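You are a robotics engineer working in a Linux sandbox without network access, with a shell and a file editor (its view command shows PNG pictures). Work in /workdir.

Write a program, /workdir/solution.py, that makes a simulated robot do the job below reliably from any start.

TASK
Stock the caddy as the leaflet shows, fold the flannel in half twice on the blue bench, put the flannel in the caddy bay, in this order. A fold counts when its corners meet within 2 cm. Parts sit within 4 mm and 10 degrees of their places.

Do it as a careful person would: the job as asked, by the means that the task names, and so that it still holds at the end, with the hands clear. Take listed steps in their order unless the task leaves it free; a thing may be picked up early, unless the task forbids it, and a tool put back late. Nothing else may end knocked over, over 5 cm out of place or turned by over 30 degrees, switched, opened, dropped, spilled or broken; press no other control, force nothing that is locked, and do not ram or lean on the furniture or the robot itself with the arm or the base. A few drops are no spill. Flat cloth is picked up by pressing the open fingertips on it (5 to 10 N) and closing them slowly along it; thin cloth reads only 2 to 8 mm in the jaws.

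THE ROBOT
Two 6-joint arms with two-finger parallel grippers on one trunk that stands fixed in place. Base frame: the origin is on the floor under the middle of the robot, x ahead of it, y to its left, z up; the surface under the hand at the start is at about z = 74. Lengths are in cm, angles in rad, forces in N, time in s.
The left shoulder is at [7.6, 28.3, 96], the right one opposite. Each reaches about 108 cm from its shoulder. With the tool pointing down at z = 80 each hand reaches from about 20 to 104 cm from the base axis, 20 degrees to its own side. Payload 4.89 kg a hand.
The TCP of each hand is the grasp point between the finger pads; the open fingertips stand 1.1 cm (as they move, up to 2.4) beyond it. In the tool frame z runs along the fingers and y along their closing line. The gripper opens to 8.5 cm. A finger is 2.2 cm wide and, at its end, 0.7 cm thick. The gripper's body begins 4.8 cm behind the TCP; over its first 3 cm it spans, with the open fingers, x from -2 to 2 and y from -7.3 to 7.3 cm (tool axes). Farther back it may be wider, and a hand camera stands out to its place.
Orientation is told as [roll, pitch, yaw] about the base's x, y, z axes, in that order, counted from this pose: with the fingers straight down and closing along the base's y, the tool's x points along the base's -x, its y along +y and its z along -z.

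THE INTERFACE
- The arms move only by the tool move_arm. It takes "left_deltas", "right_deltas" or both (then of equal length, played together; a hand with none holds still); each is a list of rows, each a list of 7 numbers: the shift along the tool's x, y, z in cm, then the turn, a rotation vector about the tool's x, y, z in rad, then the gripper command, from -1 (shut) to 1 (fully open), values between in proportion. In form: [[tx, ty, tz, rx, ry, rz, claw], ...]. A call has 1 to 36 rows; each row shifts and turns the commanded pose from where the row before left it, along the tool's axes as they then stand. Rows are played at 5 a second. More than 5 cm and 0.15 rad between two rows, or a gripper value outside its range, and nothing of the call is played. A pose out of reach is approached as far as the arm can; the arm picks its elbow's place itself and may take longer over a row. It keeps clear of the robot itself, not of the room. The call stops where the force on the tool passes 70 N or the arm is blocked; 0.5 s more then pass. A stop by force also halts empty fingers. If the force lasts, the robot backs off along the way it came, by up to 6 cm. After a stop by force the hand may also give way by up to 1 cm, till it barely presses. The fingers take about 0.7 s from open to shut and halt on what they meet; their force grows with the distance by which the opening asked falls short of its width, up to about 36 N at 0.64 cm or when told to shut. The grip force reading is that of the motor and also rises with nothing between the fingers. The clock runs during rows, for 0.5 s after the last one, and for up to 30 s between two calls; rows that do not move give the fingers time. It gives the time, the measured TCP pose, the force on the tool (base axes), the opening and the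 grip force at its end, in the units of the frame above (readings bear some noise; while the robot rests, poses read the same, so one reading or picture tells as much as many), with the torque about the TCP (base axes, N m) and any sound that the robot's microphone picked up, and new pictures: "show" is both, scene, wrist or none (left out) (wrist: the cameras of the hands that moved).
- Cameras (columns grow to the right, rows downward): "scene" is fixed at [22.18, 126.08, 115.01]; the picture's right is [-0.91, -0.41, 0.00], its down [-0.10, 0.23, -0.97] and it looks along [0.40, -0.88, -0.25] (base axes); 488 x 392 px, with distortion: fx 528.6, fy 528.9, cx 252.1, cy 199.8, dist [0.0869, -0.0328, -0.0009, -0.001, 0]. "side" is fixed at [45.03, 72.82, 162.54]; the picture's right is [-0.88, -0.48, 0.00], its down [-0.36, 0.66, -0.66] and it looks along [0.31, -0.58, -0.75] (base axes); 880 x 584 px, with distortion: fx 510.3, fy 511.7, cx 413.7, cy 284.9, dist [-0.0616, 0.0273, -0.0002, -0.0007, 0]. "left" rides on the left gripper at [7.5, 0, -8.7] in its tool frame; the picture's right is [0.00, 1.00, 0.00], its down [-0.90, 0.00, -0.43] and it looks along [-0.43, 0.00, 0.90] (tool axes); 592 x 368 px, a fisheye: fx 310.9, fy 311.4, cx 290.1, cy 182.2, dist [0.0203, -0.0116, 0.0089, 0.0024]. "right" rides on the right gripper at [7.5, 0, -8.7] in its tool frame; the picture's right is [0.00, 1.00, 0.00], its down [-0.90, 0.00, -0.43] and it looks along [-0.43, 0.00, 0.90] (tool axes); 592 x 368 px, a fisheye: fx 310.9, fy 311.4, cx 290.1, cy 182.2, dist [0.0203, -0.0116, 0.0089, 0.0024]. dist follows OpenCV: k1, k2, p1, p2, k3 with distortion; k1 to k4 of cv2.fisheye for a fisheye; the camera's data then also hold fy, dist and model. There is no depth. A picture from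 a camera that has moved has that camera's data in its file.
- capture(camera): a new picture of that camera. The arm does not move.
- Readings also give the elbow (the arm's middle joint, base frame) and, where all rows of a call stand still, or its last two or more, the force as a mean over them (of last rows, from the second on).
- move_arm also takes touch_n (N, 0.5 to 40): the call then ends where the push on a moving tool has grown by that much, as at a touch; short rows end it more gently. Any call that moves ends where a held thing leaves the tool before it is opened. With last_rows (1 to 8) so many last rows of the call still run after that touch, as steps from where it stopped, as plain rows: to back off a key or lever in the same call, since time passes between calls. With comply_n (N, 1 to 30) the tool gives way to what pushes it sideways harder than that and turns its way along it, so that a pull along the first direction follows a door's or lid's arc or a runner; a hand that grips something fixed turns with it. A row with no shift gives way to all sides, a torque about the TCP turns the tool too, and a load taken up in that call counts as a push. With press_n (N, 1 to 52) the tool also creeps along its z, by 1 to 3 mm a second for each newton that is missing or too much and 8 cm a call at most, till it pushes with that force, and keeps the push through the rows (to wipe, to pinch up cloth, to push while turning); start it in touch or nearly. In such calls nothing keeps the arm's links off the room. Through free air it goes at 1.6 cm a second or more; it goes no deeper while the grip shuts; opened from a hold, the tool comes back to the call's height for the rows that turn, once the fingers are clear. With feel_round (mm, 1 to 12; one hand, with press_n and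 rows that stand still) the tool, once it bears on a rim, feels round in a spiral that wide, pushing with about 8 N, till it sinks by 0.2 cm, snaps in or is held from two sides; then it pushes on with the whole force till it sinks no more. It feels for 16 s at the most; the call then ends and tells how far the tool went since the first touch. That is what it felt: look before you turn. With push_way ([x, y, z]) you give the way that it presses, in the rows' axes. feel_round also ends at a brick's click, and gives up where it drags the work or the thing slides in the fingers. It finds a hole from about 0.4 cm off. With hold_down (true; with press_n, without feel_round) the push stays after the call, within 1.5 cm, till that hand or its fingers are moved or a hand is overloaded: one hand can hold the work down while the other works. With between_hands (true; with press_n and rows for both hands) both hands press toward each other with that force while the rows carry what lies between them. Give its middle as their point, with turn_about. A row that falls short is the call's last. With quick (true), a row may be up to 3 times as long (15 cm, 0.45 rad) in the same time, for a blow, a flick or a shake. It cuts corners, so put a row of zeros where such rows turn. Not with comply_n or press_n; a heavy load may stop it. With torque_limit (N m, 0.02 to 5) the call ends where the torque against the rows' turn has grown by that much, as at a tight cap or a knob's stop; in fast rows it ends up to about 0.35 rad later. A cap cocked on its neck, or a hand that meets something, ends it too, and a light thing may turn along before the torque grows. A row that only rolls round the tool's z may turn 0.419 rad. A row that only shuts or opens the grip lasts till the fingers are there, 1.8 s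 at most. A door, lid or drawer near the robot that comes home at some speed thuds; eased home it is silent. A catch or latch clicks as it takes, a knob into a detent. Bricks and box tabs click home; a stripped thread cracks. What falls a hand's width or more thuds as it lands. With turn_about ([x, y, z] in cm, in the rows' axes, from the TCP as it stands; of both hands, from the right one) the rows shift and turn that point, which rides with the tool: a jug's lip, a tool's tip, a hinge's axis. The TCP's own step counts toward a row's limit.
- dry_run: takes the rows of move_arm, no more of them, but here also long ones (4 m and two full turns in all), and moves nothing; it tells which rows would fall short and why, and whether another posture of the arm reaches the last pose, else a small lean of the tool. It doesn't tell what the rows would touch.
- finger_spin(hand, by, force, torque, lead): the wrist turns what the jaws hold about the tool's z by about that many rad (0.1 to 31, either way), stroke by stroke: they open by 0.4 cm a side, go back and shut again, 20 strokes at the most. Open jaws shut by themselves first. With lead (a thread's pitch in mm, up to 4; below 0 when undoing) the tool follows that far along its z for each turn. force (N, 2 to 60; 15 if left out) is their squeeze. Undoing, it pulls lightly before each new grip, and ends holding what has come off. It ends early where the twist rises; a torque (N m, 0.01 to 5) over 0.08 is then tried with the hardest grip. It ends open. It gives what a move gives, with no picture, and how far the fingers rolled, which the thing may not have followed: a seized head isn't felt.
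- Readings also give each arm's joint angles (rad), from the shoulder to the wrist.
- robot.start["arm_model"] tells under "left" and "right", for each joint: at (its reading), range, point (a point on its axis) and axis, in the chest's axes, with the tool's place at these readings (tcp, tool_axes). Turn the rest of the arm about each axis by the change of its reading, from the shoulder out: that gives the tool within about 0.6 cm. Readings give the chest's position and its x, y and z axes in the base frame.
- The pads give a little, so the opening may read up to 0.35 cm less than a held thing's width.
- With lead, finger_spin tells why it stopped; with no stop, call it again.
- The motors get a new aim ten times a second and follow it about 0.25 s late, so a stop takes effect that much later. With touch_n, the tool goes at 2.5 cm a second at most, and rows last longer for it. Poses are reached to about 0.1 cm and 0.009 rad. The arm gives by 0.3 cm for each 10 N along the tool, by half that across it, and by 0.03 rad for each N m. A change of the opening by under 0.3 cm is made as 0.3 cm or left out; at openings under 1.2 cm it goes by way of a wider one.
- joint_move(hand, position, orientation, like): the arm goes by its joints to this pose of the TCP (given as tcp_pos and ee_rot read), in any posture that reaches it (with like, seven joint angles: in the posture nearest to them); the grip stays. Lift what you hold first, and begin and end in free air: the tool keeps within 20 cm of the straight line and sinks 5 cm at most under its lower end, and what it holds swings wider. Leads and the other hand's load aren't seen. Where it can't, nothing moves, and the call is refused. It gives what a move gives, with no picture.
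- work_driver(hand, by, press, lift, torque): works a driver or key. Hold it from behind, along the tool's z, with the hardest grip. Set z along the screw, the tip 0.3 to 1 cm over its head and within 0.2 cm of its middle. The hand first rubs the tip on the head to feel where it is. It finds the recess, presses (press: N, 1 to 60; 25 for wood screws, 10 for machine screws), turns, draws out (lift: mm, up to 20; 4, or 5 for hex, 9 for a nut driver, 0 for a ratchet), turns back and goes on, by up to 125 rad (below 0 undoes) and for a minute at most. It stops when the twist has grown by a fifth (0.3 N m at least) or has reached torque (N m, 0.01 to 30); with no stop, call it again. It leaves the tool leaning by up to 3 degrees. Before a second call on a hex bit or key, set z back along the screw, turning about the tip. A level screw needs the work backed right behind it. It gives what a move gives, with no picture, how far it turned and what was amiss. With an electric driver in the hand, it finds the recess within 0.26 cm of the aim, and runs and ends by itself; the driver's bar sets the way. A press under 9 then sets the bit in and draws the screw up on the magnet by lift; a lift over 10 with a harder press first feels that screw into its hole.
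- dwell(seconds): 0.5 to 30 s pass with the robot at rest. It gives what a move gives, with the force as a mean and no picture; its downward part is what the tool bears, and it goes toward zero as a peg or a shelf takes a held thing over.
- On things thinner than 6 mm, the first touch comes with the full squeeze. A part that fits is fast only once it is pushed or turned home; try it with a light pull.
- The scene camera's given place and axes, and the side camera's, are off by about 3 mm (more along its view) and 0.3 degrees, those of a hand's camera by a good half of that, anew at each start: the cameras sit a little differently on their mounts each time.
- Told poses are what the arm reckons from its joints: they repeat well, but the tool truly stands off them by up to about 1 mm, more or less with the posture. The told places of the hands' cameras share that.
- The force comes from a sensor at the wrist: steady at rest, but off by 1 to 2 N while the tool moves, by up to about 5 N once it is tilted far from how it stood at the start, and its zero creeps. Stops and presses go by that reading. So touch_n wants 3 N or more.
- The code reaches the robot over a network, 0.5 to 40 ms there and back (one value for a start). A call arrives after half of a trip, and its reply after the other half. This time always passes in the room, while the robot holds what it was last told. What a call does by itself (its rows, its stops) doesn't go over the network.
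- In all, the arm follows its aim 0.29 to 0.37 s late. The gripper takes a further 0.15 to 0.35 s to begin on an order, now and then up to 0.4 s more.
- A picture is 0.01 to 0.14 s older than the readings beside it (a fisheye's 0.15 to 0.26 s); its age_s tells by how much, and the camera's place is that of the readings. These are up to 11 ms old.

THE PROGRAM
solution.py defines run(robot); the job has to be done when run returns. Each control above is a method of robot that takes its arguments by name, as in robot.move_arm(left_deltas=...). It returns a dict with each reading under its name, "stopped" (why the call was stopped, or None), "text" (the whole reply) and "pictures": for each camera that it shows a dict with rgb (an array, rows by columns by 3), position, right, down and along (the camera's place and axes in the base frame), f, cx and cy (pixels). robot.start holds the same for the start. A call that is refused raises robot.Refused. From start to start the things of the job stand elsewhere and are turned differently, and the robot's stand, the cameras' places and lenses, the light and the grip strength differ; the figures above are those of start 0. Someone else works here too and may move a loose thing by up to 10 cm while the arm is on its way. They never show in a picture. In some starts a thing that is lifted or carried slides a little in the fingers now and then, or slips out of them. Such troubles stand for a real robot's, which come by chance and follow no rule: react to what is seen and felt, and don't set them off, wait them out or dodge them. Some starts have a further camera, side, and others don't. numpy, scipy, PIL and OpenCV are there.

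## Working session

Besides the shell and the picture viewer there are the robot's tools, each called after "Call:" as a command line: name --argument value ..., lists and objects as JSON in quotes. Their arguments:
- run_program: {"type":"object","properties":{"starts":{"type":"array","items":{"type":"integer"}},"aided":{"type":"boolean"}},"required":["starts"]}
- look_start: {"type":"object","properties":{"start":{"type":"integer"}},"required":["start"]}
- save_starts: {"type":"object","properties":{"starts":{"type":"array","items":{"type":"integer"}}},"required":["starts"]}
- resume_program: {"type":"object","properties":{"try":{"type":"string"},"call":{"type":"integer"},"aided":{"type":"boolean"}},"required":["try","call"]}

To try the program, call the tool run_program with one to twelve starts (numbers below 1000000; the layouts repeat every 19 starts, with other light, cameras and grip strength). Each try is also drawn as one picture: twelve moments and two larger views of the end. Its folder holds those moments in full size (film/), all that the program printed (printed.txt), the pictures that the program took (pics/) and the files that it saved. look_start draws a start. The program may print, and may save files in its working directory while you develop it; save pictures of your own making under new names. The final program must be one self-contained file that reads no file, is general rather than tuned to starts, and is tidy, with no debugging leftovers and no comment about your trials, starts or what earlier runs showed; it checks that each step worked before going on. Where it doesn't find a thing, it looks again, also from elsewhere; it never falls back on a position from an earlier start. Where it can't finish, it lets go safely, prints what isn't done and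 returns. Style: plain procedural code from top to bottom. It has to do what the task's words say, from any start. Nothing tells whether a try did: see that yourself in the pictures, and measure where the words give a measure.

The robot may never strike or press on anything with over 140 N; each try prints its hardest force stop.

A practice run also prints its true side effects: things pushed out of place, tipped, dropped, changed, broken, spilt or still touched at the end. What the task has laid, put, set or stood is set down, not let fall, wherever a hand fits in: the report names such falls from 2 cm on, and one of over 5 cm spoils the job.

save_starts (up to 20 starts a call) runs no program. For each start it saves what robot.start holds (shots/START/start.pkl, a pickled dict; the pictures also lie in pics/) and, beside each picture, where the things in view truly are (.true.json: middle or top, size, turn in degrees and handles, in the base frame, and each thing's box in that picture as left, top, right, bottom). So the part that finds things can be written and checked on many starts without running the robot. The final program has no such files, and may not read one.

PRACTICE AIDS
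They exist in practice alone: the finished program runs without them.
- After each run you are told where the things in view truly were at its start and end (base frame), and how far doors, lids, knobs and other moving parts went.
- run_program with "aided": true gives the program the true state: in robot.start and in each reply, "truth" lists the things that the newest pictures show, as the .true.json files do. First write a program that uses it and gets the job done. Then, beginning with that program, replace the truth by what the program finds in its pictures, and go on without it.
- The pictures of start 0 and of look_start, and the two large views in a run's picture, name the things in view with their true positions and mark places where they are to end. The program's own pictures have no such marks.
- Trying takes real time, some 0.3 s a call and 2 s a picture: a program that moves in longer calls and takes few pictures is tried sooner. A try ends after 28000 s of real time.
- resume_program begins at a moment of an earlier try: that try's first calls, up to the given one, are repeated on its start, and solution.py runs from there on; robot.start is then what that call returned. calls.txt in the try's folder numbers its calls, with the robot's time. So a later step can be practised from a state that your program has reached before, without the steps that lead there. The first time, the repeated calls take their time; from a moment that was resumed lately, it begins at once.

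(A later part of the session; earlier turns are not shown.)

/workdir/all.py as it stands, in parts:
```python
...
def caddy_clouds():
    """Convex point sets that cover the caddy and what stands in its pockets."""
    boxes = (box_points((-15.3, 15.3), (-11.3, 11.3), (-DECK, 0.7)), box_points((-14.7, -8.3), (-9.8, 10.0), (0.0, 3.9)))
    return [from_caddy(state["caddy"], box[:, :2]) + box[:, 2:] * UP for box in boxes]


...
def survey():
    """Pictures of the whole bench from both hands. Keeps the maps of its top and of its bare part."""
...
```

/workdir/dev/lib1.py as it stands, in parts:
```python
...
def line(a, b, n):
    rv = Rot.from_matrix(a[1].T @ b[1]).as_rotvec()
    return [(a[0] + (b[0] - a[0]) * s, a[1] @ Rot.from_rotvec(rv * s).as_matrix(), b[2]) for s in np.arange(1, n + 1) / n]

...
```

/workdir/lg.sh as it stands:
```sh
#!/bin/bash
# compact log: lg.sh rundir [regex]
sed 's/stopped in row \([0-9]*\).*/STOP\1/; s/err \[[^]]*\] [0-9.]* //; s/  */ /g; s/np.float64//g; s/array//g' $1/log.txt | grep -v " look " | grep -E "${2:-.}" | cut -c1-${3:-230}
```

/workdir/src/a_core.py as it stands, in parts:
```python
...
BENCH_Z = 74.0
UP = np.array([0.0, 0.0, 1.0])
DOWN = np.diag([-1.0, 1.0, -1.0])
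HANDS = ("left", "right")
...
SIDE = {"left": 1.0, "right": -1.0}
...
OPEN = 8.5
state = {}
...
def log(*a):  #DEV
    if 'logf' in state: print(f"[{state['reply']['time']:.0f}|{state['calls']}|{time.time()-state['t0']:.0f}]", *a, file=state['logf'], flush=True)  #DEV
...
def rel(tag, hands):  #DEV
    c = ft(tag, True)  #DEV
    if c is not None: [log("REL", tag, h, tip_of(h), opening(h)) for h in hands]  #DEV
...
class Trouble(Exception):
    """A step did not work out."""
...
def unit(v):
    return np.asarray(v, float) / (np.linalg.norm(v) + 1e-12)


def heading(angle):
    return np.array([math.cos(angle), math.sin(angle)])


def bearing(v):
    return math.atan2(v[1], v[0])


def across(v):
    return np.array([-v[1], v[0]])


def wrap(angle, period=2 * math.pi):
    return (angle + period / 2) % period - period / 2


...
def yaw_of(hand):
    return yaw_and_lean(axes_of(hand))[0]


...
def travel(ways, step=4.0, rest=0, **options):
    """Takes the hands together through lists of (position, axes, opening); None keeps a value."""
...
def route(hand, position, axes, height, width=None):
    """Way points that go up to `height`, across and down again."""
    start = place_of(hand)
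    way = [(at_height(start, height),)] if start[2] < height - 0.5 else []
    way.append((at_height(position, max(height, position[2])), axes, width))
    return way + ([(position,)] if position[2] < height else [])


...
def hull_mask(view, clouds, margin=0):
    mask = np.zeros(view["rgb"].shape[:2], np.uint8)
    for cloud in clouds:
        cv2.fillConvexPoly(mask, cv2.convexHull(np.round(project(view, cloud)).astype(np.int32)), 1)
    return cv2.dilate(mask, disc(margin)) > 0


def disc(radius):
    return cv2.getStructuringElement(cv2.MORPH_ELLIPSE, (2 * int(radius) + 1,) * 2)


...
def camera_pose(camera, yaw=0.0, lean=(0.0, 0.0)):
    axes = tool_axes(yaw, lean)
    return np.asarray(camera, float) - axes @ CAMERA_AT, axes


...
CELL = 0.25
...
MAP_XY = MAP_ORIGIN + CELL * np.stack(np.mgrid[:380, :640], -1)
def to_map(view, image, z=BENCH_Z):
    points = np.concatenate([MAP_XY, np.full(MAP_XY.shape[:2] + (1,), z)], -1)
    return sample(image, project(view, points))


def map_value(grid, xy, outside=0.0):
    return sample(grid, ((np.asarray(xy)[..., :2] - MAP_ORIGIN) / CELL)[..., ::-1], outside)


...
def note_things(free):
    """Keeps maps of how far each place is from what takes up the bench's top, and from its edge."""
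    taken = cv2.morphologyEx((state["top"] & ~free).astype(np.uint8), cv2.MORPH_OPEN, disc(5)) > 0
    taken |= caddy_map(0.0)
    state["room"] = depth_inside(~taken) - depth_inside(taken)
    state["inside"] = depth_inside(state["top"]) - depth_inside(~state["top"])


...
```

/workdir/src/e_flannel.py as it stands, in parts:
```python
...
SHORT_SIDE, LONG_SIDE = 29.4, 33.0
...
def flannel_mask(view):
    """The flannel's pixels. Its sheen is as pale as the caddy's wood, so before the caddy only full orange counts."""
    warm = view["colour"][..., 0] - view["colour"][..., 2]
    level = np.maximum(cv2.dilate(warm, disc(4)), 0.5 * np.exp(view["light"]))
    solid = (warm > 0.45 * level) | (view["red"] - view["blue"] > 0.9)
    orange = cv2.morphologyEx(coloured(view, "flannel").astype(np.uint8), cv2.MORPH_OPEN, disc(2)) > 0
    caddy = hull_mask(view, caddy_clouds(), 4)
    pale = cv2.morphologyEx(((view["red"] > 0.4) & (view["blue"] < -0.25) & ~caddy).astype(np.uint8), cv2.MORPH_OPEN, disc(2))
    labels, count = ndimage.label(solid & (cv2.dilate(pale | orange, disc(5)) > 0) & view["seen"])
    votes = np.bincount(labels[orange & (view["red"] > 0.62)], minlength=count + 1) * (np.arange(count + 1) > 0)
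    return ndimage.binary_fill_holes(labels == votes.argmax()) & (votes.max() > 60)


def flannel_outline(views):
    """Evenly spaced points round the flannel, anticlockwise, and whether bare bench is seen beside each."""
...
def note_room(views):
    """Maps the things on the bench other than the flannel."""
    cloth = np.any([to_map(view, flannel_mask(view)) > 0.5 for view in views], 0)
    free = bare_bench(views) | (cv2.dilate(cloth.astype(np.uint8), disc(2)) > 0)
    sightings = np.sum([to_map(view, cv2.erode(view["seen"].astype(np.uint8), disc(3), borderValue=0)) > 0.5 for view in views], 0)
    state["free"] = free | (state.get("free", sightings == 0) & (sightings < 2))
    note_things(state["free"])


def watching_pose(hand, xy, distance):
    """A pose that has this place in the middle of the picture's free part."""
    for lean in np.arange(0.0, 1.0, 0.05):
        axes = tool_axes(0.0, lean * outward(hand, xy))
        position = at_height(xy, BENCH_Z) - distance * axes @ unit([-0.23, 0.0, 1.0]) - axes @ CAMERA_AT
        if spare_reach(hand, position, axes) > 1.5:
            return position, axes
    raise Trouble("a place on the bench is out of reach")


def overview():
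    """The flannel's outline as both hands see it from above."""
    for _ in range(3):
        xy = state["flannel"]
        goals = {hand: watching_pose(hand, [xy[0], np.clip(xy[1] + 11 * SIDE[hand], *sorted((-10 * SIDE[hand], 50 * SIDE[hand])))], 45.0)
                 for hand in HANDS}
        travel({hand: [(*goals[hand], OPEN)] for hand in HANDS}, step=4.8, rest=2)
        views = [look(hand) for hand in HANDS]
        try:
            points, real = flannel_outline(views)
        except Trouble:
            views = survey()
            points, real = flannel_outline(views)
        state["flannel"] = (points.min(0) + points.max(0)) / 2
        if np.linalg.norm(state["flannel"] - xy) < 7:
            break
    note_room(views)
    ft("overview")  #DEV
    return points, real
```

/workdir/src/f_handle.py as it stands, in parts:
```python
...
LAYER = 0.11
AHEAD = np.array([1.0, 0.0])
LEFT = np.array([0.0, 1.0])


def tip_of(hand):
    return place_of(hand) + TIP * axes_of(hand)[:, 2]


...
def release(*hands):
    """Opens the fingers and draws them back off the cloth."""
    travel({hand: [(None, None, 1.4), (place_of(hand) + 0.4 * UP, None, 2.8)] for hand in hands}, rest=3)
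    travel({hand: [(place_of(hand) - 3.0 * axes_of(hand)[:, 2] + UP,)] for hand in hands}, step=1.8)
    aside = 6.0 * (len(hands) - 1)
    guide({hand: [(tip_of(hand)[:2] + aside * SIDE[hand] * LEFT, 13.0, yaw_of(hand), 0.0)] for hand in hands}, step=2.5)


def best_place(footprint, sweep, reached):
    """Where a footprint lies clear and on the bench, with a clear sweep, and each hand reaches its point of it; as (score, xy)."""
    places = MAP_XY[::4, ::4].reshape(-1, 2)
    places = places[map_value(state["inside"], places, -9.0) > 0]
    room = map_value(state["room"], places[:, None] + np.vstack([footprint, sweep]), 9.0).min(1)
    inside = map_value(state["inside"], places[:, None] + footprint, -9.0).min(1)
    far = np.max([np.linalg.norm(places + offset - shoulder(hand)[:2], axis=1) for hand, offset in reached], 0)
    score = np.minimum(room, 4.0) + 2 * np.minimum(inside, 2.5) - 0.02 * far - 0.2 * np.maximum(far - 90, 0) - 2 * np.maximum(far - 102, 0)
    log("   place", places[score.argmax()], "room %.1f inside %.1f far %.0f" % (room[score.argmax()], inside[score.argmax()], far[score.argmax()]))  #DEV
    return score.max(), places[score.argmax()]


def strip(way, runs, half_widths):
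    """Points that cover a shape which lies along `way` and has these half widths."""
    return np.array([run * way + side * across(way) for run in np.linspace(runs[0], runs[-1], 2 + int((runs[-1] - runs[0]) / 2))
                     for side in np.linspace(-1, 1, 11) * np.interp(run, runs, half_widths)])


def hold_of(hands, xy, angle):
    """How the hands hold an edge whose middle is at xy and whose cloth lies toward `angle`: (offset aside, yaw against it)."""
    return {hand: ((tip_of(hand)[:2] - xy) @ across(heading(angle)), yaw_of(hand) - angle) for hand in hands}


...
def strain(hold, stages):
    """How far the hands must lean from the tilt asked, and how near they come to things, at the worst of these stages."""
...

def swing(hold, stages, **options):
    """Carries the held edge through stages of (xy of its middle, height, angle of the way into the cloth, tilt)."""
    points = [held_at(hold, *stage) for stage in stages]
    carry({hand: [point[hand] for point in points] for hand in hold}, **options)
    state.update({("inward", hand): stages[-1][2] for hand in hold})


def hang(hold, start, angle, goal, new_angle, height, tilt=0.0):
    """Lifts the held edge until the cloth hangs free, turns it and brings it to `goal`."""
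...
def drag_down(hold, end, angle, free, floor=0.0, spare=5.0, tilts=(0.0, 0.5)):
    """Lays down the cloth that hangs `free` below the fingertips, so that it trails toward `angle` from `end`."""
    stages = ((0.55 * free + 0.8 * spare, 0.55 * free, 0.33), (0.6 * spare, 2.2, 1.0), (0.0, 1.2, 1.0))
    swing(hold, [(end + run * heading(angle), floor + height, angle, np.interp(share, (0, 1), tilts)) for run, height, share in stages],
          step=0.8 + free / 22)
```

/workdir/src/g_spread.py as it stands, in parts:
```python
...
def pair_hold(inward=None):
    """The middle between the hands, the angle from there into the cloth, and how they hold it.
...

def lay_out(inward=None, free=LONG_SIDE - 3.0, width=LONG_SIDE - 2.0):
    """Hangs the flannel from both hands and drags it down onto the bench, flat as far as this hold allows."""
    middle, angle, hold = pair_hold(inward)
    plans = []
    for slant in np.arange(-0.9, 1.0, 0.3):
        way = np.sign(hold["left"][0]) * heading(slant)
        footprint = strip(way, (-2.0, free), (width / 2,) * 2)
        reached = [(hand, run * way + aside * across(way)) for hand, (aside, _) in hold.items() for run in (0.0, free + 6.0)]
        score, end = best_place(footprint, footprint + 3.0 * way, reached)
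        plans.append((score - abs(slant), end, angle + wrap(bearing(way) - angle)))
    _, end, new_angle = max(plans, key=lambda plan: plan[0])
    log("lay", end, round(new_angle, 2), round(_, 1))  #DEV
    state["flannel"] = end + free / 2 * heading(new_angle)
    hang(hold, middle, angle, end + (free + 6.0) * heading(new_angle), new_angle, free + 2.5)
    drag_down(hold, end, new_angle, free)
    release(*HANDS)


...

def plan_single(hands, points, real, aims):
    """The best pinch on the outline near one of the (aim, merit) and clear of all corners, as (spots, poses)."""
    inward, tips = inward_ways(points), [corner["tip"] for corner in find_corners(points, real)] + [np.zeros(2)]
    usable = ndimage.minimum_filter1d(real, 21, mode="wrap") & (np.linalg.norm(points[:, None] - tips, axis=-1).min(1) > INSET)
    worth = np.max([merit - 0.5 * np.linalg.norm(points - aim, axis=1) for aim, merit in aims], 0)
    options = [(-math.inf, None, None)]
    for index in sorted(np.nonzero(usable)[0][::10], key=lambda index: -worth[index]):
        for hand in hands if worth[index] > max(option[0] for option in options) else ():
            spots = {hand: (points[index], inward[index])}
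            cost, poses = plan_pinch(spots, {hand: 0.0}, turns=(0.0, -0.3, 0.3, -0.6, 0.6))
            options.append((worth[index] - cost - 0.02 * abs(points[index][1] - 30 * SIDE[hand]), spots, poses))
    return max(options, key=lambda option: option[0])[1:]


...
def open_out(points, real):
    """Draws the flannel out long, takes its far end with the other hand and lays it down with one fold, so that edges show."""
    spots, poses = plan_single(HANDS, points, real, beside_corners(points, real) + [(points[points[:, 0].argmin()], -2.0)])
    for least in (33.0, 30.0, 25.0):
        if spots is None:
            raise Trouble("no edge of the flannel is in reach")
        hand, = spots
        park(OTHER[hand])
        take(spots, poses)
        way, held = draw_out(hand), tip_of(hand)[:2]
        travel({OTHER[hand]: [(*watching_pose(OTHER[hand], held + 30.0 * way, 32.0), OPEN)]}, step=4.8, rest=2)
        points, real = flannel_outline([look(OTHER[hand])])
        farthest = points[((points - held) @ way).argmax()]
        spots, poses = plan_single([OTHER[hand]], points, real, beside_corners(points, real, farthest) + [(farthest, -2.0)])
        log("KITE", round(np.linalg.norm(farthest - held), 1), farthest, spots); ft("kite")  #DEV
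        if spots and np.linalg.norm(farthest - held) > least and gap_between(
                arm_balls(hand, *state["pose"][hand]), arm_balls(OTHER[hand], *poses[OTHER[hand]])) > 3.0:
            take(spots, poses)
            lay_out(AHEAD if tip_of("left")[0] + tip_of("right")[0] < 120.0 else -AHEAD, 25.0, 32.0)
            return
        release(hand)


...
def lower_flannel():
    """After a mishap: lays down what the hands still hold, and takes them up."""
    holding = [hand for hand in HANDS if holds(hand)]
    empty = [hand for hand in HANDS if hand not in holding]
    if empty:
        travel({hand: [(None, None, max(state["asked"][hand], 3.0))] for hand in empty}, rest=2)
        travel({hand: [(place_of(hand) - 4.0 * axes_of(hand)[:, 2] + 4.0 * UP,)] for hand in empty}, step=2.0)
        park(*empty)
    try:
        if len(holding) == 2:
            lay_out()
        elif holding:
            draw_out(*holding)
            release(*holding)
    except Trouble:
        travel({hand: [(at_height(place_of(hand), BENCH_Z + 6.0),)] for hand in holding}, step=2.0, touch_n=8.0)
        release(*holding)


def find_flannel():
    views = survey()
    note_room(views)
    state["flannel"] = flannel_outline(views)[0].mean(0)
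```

```bash
cd /workdir && python3 - <<'E'
import re
def sub(f,a,b,n=1):
    t=open(f).read(); assert t.count(a)>=1,(f,a); open(f,'w').write(t.replace(a,b,n))
# mask
sub('src/e_flannel.py','''    """The flannel's pixels. Its sheen is as pale as the caddy's wood, so before the caddy only full orange counts."""''','''    """The flannel's pixels beside the caddy, whose wood looks like the flannel's sheen."""''')
sub('src/e_flannel.py','''    caddy = hull_mask(view, caddy_clouds(), 4)
    pale = cv2.morphologyEx(((view["red"] > 0.4) & (view["blue"] < -0.25) & ~caddy).astype(np.uint8), cv2.MORPH_OPEN, disc(2))
    labels, count = ndimage.label(solid & (cv2.dilate(pale | orange, disc(5)) > 0) & view["seen"])''',
'''    wood = hull_mask(view, caddy_clouds(), 2) | ((view["red"] < 0.45) & (view["light"] > 0.1))
    pale = cv2.morphologyEx(((view["red"] > 0.46) & (view["blue"] < -0.25) & ~wood).astype(np.uint8), cv2.MORPH_OPEN, disc(2))
    labels, count = ndimage.label(solid & (cv2.dilate(pale | orange, disc(5)) > 0) & view["seen"] & ~wood)''')
sub('src/e_flannel.py','unit([-0.23, 0.0, 1.0])','unit([-0.3, 0.0, 1.0])')
sub('src/e_flannel.py','''    note_things(state["free"])
''','''    note_things(state["free"])


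def find_flannel():
    views = survey()
    note_room(views)
    state["flannel"] = flannel_outline(views)[0].mean(0)


def find_front():
    """Looks down on the bench's near edge. Keeps a point on it and the angle from there onto the bench."""
    x = MAP_XY[state["top"]][:, 0].min() + 4.0
    travel({hand: route(hand, *camera_pose([x, 16.0 * SIDE[hand], BENCH_Z + 36.0], 0.0, -0.25 * AHEAD), BENCH_Z + 16, OPEN) for hand in HANDS},
           step=4.8, rest=2)
    points = np.zeros((0, 2))
    for view in map(look, HANDS):
        blue, other = (to_map(view, mask) > 0.5 for mask in (view["bench"], view["seen"] & ~view["bench"] & ~flannel_mask(view)))
        step = blue[4:] & blue[2:-2] & other[1:-3] & other[:-4] & (np.abs(state["inside"][2:-2]) < 2.5)
        points = np.vstack([points, MAP_XY[2:-2][step] - CELL / 2 * AHEAD])
    points = points[(np.abs(points[:, 1]) < 40) & (points[:, 0] < x + 1)]
    if len(points) < 80:
        raise Trouble("the bench's near edge is not in sight")
    offset, slope = least_squares(lambda line: line[0] + line[1] * points[:, 1] - points[:, 0], [np.median(points[:, 0]), 0.0],
                                  loss="cauchy", f_scale=0.2).x
    state["front"] = offset * AHEAD, -math.atan(slope)
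    log("front", len(points), state["front"])  #DEV


def overhang(xy):
    """How far this place is beyond the bench's near edge."""
    point, angle = state["front"]
    return (point - xy) @ heading(angle)
''')
sub('src/g_spread.py','''

def find_flannel():
    views = survey()
    note_room(views)
    state["flannel"] = flannel_outline(views)[0].mean(0)
''','')
sub('src/f_handle.py','''AHEAD = np.array([1.0, 0.0])
LEFT = np.array([0.0, 1.0])
''','')
sub('src/a_core.py','''UP = np.array([0.0, 0.0, 1.0])
''','''AHEAD = np.array([1.0, 0.0])
LEFT = np.array([0.0, 1.0])
UP = np.array([0.0, 0.0, 1.0])
''')
sub('src/a_core.py','''def wrap(angle''','''def frame(angle):
    """Rows for the way of this angle and the way to its left."""
    return np.array([heading(angle), across(heading(angle))])


def wrap(angle''')
# best_place
t=open('src/f_handle.py').read()
a=t.index('def best_place'); b=t.index('def strip')
t=t[:a]+t[b:]
t=t.replace('''def swing(hold''','''def best_place(options, shape, stages, margin):
    """Where to lay down what hangs from the hands: near the bench's middle, `margin` clear of things, and within easy reach.

    The options are (merit, hold, angle), the shape is a strip's runs, half widths and offset, and the stages are (run, height, tilt).
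    Gives the hold, the place where the hands are to end and the angle in which the cloth is to trail.
    """
    places = MAP_XY[::4, ::4].reshape(-1, 2)
    places = places[map_value(state["inside"], places, -9.0) > 0]
    home = state["front"][0] + 15.0 * AHEAD
    plans = [(-math.inf,)]
    for merit, hold, angle in options:
        way = heading(angle)
        footprint = strip(way, *shape[:2]) + shape[2] * np.sign(next(iter(hold.values()))[0]) * across(way)
        room = map_value(state["room"], places[:, None] + footprint, 9.0).min(1)
        inside = map_value(state["inside"], places[:, None] + footprint, -9.0).min(1)
        scores = merit + np.minimum(room, margin) + 2 * np.minimum(inside, 2.0) - 0.1 * np.linalg.norm(places + footprint.mean(0) - home, axis=1)
        for _ in range(25):
            score, end = scores.max(), places[scores.argmax()]
            if score < max(plan[0] for plan in plans):
                break
            plans.append((score - 4.0 * strain(hold, [(end + run * way, height, angle, tilt) for run, height, tilt in stages]), hold, end, angle))
            plans[-1] += (room[scores.argmax()], inside[scores.argmax()], score)  #DEV
            scores[np.linalg.norm(places - end, axis=1) < 3.0] = -math.inf
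    score, *plan = max(plans, key=lambda plan: plan[0])
    if score == -math.inf:
        raise Trouble("there is no place in reach to lay the flannel")
    log("place", plan[1], "angle %.2f room %.1f inside %.1f strain %.2f" % (*plan[2:5], (plan[5] - score) / 4), len(plans)); plan = plan[:3]  #DEV
    return plan


def swing(hold''')
open('src/f_handle.py','w').write(t)
t=open('src/g_spread.py').read()
a=t.index('def lay_out'); b=t.index('def plan_single')
t=t[:a]+'''def lay_out(shape, margin, inwards=(None,)):
    """Hangs the flannel from both hands and drags it down onto the bench, flat as far as this hold allows."""
    free, options = shape[0][-1], []
    for inward in inwards:
        middle, angle, hold = pair_hold(inward)
        square = wrap(bearing(np.sign(hold["left"][0]) * heading(state["front"][1])) - angle)
        options += [(-2.5 * abs(slant), hold, angle + square + slant) for slant in (0.0, -0.25, 0.25, -0.5, 0.5)]
    hold, end, new_angle = best_place(options, shape, [(free + 6.0, free + 4.5, 0.0), (0.0, 1.2, 0.5)], margin)
    angle = yaw_of("left") - hold["left"][1] if len(inwards) > 1 else angle
    state["flannel"] = end + free / 2 * heading(new_angle)
    hang(hold, middle, angle, end + (free + 6.0) * heading(new_angle), new_angle, free + 2.5)
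    drag_down(hold, end, new_angle, free)
    rel("laid", HANDS)  #DEV
    release(*HANDS)


def lay_sheet(offset=0.0, margin=1.0):
    """Lays out the flannel that hangs by one edge, with its middle `offset` toward the left hand."""
    lay_out(((-2.0, LONG_SIDE - 3.0), ((SHORT_SIDE + LONG_SIDE) / 4,) * 2, offset), margin)


def draw_out(hand):
    """Hangs the flannel from one hand and drags it down toward that hand's side. Gives the way that it trails."""
    start, angle = tip_of(hand)[:2], state["inward", hand]
    hold = hold_of([hand], start, angle)
    options = [(slant, hold, wrap(math.pi + SIDE[hand] * slant + hold[hand][1]) - hold[hand][1]) for slant in (0.7, 1.0, 1.3, 1.6)]
    _, end, new_angle = best_place(options, ((0.0, 24.0, 38.0), (3.0, 9.0, 5.0), 0.0), [(43.0, 44.0, 0.0), (25.0, 21.0, 0.1), (0.0, 1.2, 0.2)], 4.0)
    way = heading(new_angle)
    state["flannel"] = end + 19.0 * way
    hang(hold, start, angle, end + 43.0 * way, new_angle, 42.0)
    drag_down(hold, end, new_angle, 38.0, tilts=(0.0, 0.2))
    return way


'''+t[b:]
t=t.replace('''lay_out(AHEAD if tip_of("left")[0] + tip_of("right")[0] < 120.0 else -AHEAD, 25.0, 32.0)''','''lay_out(((-2.0, 4.0, 25.0), (21.0, 20.0, 6.0), 0.0), 3.5, (AHEAD, -AHEAD))''')
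t=t.replace('''            lay_out()
''','''            lay_sheet()
''')
open('src/g_spread.py','w').write(t)
E
for s in 20 21 22 23 24 25 26 27 28 29 30 31; do ./lg.sh runs/031_start$s "\] (lay|draw|KITE|ROUND|TROUBLE the (hands|flannel))" 90 | sed 's/^\[[0-9]*|\([0-9]*\)|[0-9]*\]/\1/; s/ share//; s/stale//; s/TROUBLE the//' | cut -c1-42 | tr '\n' ';' | cut -c1-700; echo; done
```

```text
241 ROUND 0 0.25  0 None;247 draw left [77. 41.] [ 0.03 -1. ] 8.9;252 KITE 23.2 [70.59 18.65] {'right': (([7;261 draw right [ 85. -22.] [-0.27 0.96] 8.;266 KITE 32.7 [74.78 9.23] {'left': (([74.;271 lay [87. 26.] -3.74 6.5;284 ROUND 1 0.53  0 ((24.8), np.True_, [(4;

151 ROUND 0 0.26  0 None;157 draw left [83. 23.] [-0.27 -0.96] 8.5;163 KITE 33.8 [68.43 -7.25] {'right': (([7;168 lay [96. 8.] 3.14 5.2;177 ROUND 1 0.52  0 ((17.2), False, [(3.96;184 lay [ 59. -15.] -0.0 2.2;193 ROUND 2 0.74  0 ((20.6), False, [(4.07;200 lay [ 87. -11.] 3.14 6.9;209 ROUND 3 0.85  0 ((19.3), np.True_, [(4;270 ROUND 4 0.26  0 None;276 draw left [92. 24.] [-0.54 -0.84] 8.2;282 KITE 21.7 [72.4 14.55] {'right': (([75;291 draw right [ 85. -27.] [-0.27 0.96] 8.;296 KITE 28.9 [71.03 -1.74] {'left': (([78;305 draw left [92. 24.] [-0.54 -0.84] 8.2;310 KITE 30.2 [79.87 -3.57] {'right': (([7;315 lay [96. 8.] 3.14 5.1;

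239 ROUND 0 0.25  0 None;245 draw left [82. 41.] [ 0.03 -1. ] 8.8;250 KITE 32.1 [89.07 9.81] {'right': (([84;259 draw right [ 89. -22.] [-0.27 0.96] 7.;264 KITE 31.0 [78.24 6.99] {'left': (([75.;269 lay [92. 25.] -3.74 5.0;282 ROUND 1 0.53  0 ((20.5), False, [(3.99;289 lay [75. 43.] -0.9 3.8;291  hands cannot reach that far;292 lay [75. 43.] -0.9 3.8;304 ROUND 2 0.29  1 None;310 draw left [81. 42.] [ 0.03 -1. ] 8.8;315 KITE 29.1 [80.42 12.84] {'right': (([7;324 draw right [ 89. -22.] [-0.27 0.96] 7.;329 KITE 32.6 [84.09 10.29] {'left': (([83;334 lay [92. 26.] -3.74 5.5;347 ROUND 3 0.43  0 ((24.7), np.True_, [(4;362  flannel's lower half does not lie str;363 lay [95. 23.] 2.54 4.6;376 ROUND 4

407 ROUND 0 0.29  0 None;413 draw left [72. 41.] [ 0.03 -1. ] 9.0;416  hands cannot reach that far;420 draw left [72. 41.] [ 0.03 -1. ] 9.0;433 ROUND 1 0.15  0 None;439 draw right [ 80. -17.] [-0.27 0.96] 8.;444 KITE 30.0 [69.71 10.95] {'left': (([76;453 draw left [72. 41.] [ 0.03 -1. ] 9.0;458 KITE 32.7 [80.95 9.38] {'right': (([73;463 lay [90. 4.] -3.44 6.6;475 ROUND 2 0.55  0 ((20.7), np.True_, [(3;490  flannel's lower half does not lie fla;491 lay [68. 43.] -0.9 5.1;503 ROUND 3 0.2  1 None;512 draw left [72. 41.] [ 0.03 -1. ] 9.0;515  hands cannot reach that far;519 draw left [72. 41.] [ 0.03 -1. ] 9.0;532 ROUND 4 0.21  0 None;538 draw right [ 80. -17.] [-0.27 0.96] 8.;543 KITE 37.4 [77.

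239 ROUND 0 0.24  0 None;245 draw left [72. 41.] [ 0.03 -1. ] 9.0;248  hands cannot reach that far;252 draw left [72. 41.] [ 0.03 -1. ] 9.0;265 ROUND 1 0.16  0 None;271 draw right [ 80. -17.] [-0.27 0.96] 8.;276 KITE 33.7 [75.92 16.3 ] {'left': (([78;281 lay [82. 30.] -3.74 6.5;294 ROUND 2 0.66  0 ((21.2), np.True_, [(4;309  flannel's lower half does not lie fla;310 lay [67. 43.] -0.9 5.2;322 ROUND 3 0.28  1 None;328 draw left [72. 41.] [ 0.03 -1. ] 9.0;334 KITE 24.1 [68.08 17.34] {'right': (([6;343 draw right [ 80. -17.] [-0.27 0.96] 8.;348 KITE 32.1 [62.62 9.74] {'left': (([70.;353 lay [88. -1.] -3.44 6.3;365 ROUND 4 0.38  0 ((15.3), False, [(3.98;372 lay [70. 39.] -0.9 4.9;374  hands cann

443 ROUND 0 0.24  0 None;446  flannel is not where it was;453 ROUND 1 0.24  0 None;459 draw left [76. 41.] [ 0.03 -1. ] 8.9;465 KITE 35.4 [80.62 5.86] {'right': (([75;470 lay [87. 21.] 2.54 6.6;482 ROUND 2 0.67  0 ((25.5), np.True_, [(3;490  flannel slipped out of the fingers;494 draw right [ 85. -27.] [-0.27 0.96] 8.;504 ROUND 3 0.41  1 ((20.2), False, [(4.04;511 lay [88. 13.] -4.04 5.7;521 ROUND 4 0.72  2 ((23.6), False, [(3.96;528 lay [68. 34.] -0.6 4.4;

214 ROUND 0 0.32  0 None;220 draw left [81. 42.] [ 0.03 -1. ] 8.8;225 KITE 31.3 [75.55 11.24] {'right': (([8;234 draw right [ 90. -27.] [-0.27 0.96] 8.;239 KITE 25.9 [82.54 -2.16] {'left': (([83;248 draw left [81. 42.] [ 0.03 -1. ] 8.8;253 KITE 32.7 [79.08 9.47] {'right': (([81;258 lay [92. 21.] 2.54 5.6;270 ROUND 1 0.56  0 ((20.7), False, [(4.03;277 lay [75. 38.] -0.9 1.2;279  hands cannot reach that far;280 lay [75. 38.] -0.9 1.2;292 ROUND 2 0.24  1 None;298 draw left [81. 42.] [ 0.03 -1. ] 8.8;299  flannel slipped out of the fingers;309 ROUND 3 0.24  0 None;318 draw left [81. 42.] [ 0.03 -1. ] 8.8;323 KITE 25.2 [81.77 16.66]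 {'right': (([7;332 draw right [ 90. -27.] [-0.27 0.96] 8.;337 KI

491 ROUND 0 0.26  0 None;497 draw left [81. 41.] [ 0.03 -1. ] 8.8;502 KITE 33.2 [81.62 7.93] {'right': (([78;507 lay [92. 20.] 2.54 5.5;519 ROUND 1 0.54  0 ((21.4), np.True_, [(3;527  flannel slipped out of the fingers;531 draw right [ 90. -27.] [-0.27 0.96] 8.;541 ROUND 2 0.49  1 ((22.6), np.True_, [(3;556  flannel's lower half does not lie fla;557 lay [71. 36.] -0.6 1.5;566 ROUND 3 0.74  0 ((18.6), False, [(3.95;573 lay [93. 13.] 2.24 4.8;582 ROUND 4 0.83  0 ((19.6), False, [(3.99;589 lay [75. 37.] -0.9 1.8;

277 ROUND 0 0.21  0 None;283 draw left [77. 41.] [ 0.03 -1. ] 8.9;289 KITE 32.6 [87.81 10.36] {'right': (([8;298 draw right [ 84. -22.] [-0.27 0.96] 8.;303 KITE 31.4 [72.57 7.08] {'left': (([77.;308 lay [87. 25.] -3.74 6.1;321 ROUND 1 0.47  0 ((19.6), False, [(3.95;328 lay [71. 42.] -0.9 4.6;330  hands cannot reach that far;331 lay [71. 42.] -0.9 4.6;343 ROUND 2 0.26  1 None;349 draw left [77. 41.] [ 0.03 -1. ] 8.9;354 KITE 19.7 [72.59 21.84] {'right': (([7;363 draw right [ 84. -22.] [-0.27 0.96] 8.;368 KITE 27.2 [77.34 4.5 ] {'left': (([75.;377 draw left [77. 41.] [ 0.03 -1. ] 8.9;382 KITE 31.2 [68.26 11.04] {'right': (([6;387 lay [87. 25.] 2.54 6.3;399 ROUND 3 0.38  0 ((24.1), np.True_, [(

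257 ROUND 0 0.25  0 None;263 draw left [95. 38.] [-0.27 -0.96] 8.5;264  flannel slipped out of the fingers;274 ROUND 1 0.25  0 None;280 draw left [95. 38.] [-0.27 -0.96] 8.5;286 KITE 35.5 [95.28 2.65] {'right': (([90;291 lay [96. 26.] 2.54 4.6;300 ROUND 2 0.56  0 ((24.6), np.True_, [(4;

262 ROUND 0 0.21  0 None;268 draw left [72. 41.] [ 0.03 -1. ] 9.0;273 KITE 32.2 [76.73 8.98] {'right': (([77;282 draw right [ 80. -17.] [-0.27 0.96] 8.;283  flannel slipped out of the fingers;293 ROUND 1 0.39  0 ((22.3), False, [(3.97;300 lay [86. 27.] 2.54 5.5;309 ROUND 2 0.97  0 ((23.2), np.True_, [(4;325  flannel's lower half does not lie fla;326 lay [86. 27.] 2.54 5.7;336 ROUND 3 0.98  1 ((24.9), np.True_, [(3;352  flannel's lower half does not lie fla;353 lay [86. 27.] 2.54 5.8;363 ROUND 4 0.98  2 ((24.5), np.True_, [(4;365  flannel is not where it was;372 ROUND 5 0.96  3 None;378 draw left [72. 41.] [ 0.03 -1. ] 9.0;384 KITE 34.6 [68.18 6.48] {'right': (([70;389 lay [90. 5.] 2.84 6.6;4

274 ROUND 0 0.25  0 None;280 draw left [95. 38.] [-0.27 -0.96] 8.5;286 KITE 31.1 [75.69 13.68] {'right': (([7;295 draw right [ 95. -17.] [-0.27 0.96] 5.;300 KITE 40.4 [80.69 20.68] {'left': (([87;305 lay [96. 31.] -3.74 4.5;318 ROUND 1 0.6  0 ((24.5), False, [(3.995;325 lay [67. -5.] -0.0 -3.1;335 ROUND 2 0.92  0 ((24.2), False, [(4.03;342 lay [97. -5.] 3.14 3.0;351 ROUND 3 1.03  0 ((25.4), np.True_, [(3;366  flannel's lower half does not lie fla;367 lay [67. -4.] -0.0 -3.2;376 ROUND 4 0.97  1 ((25.0), np.True_, [(4;404  flannel is not where it was;
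```

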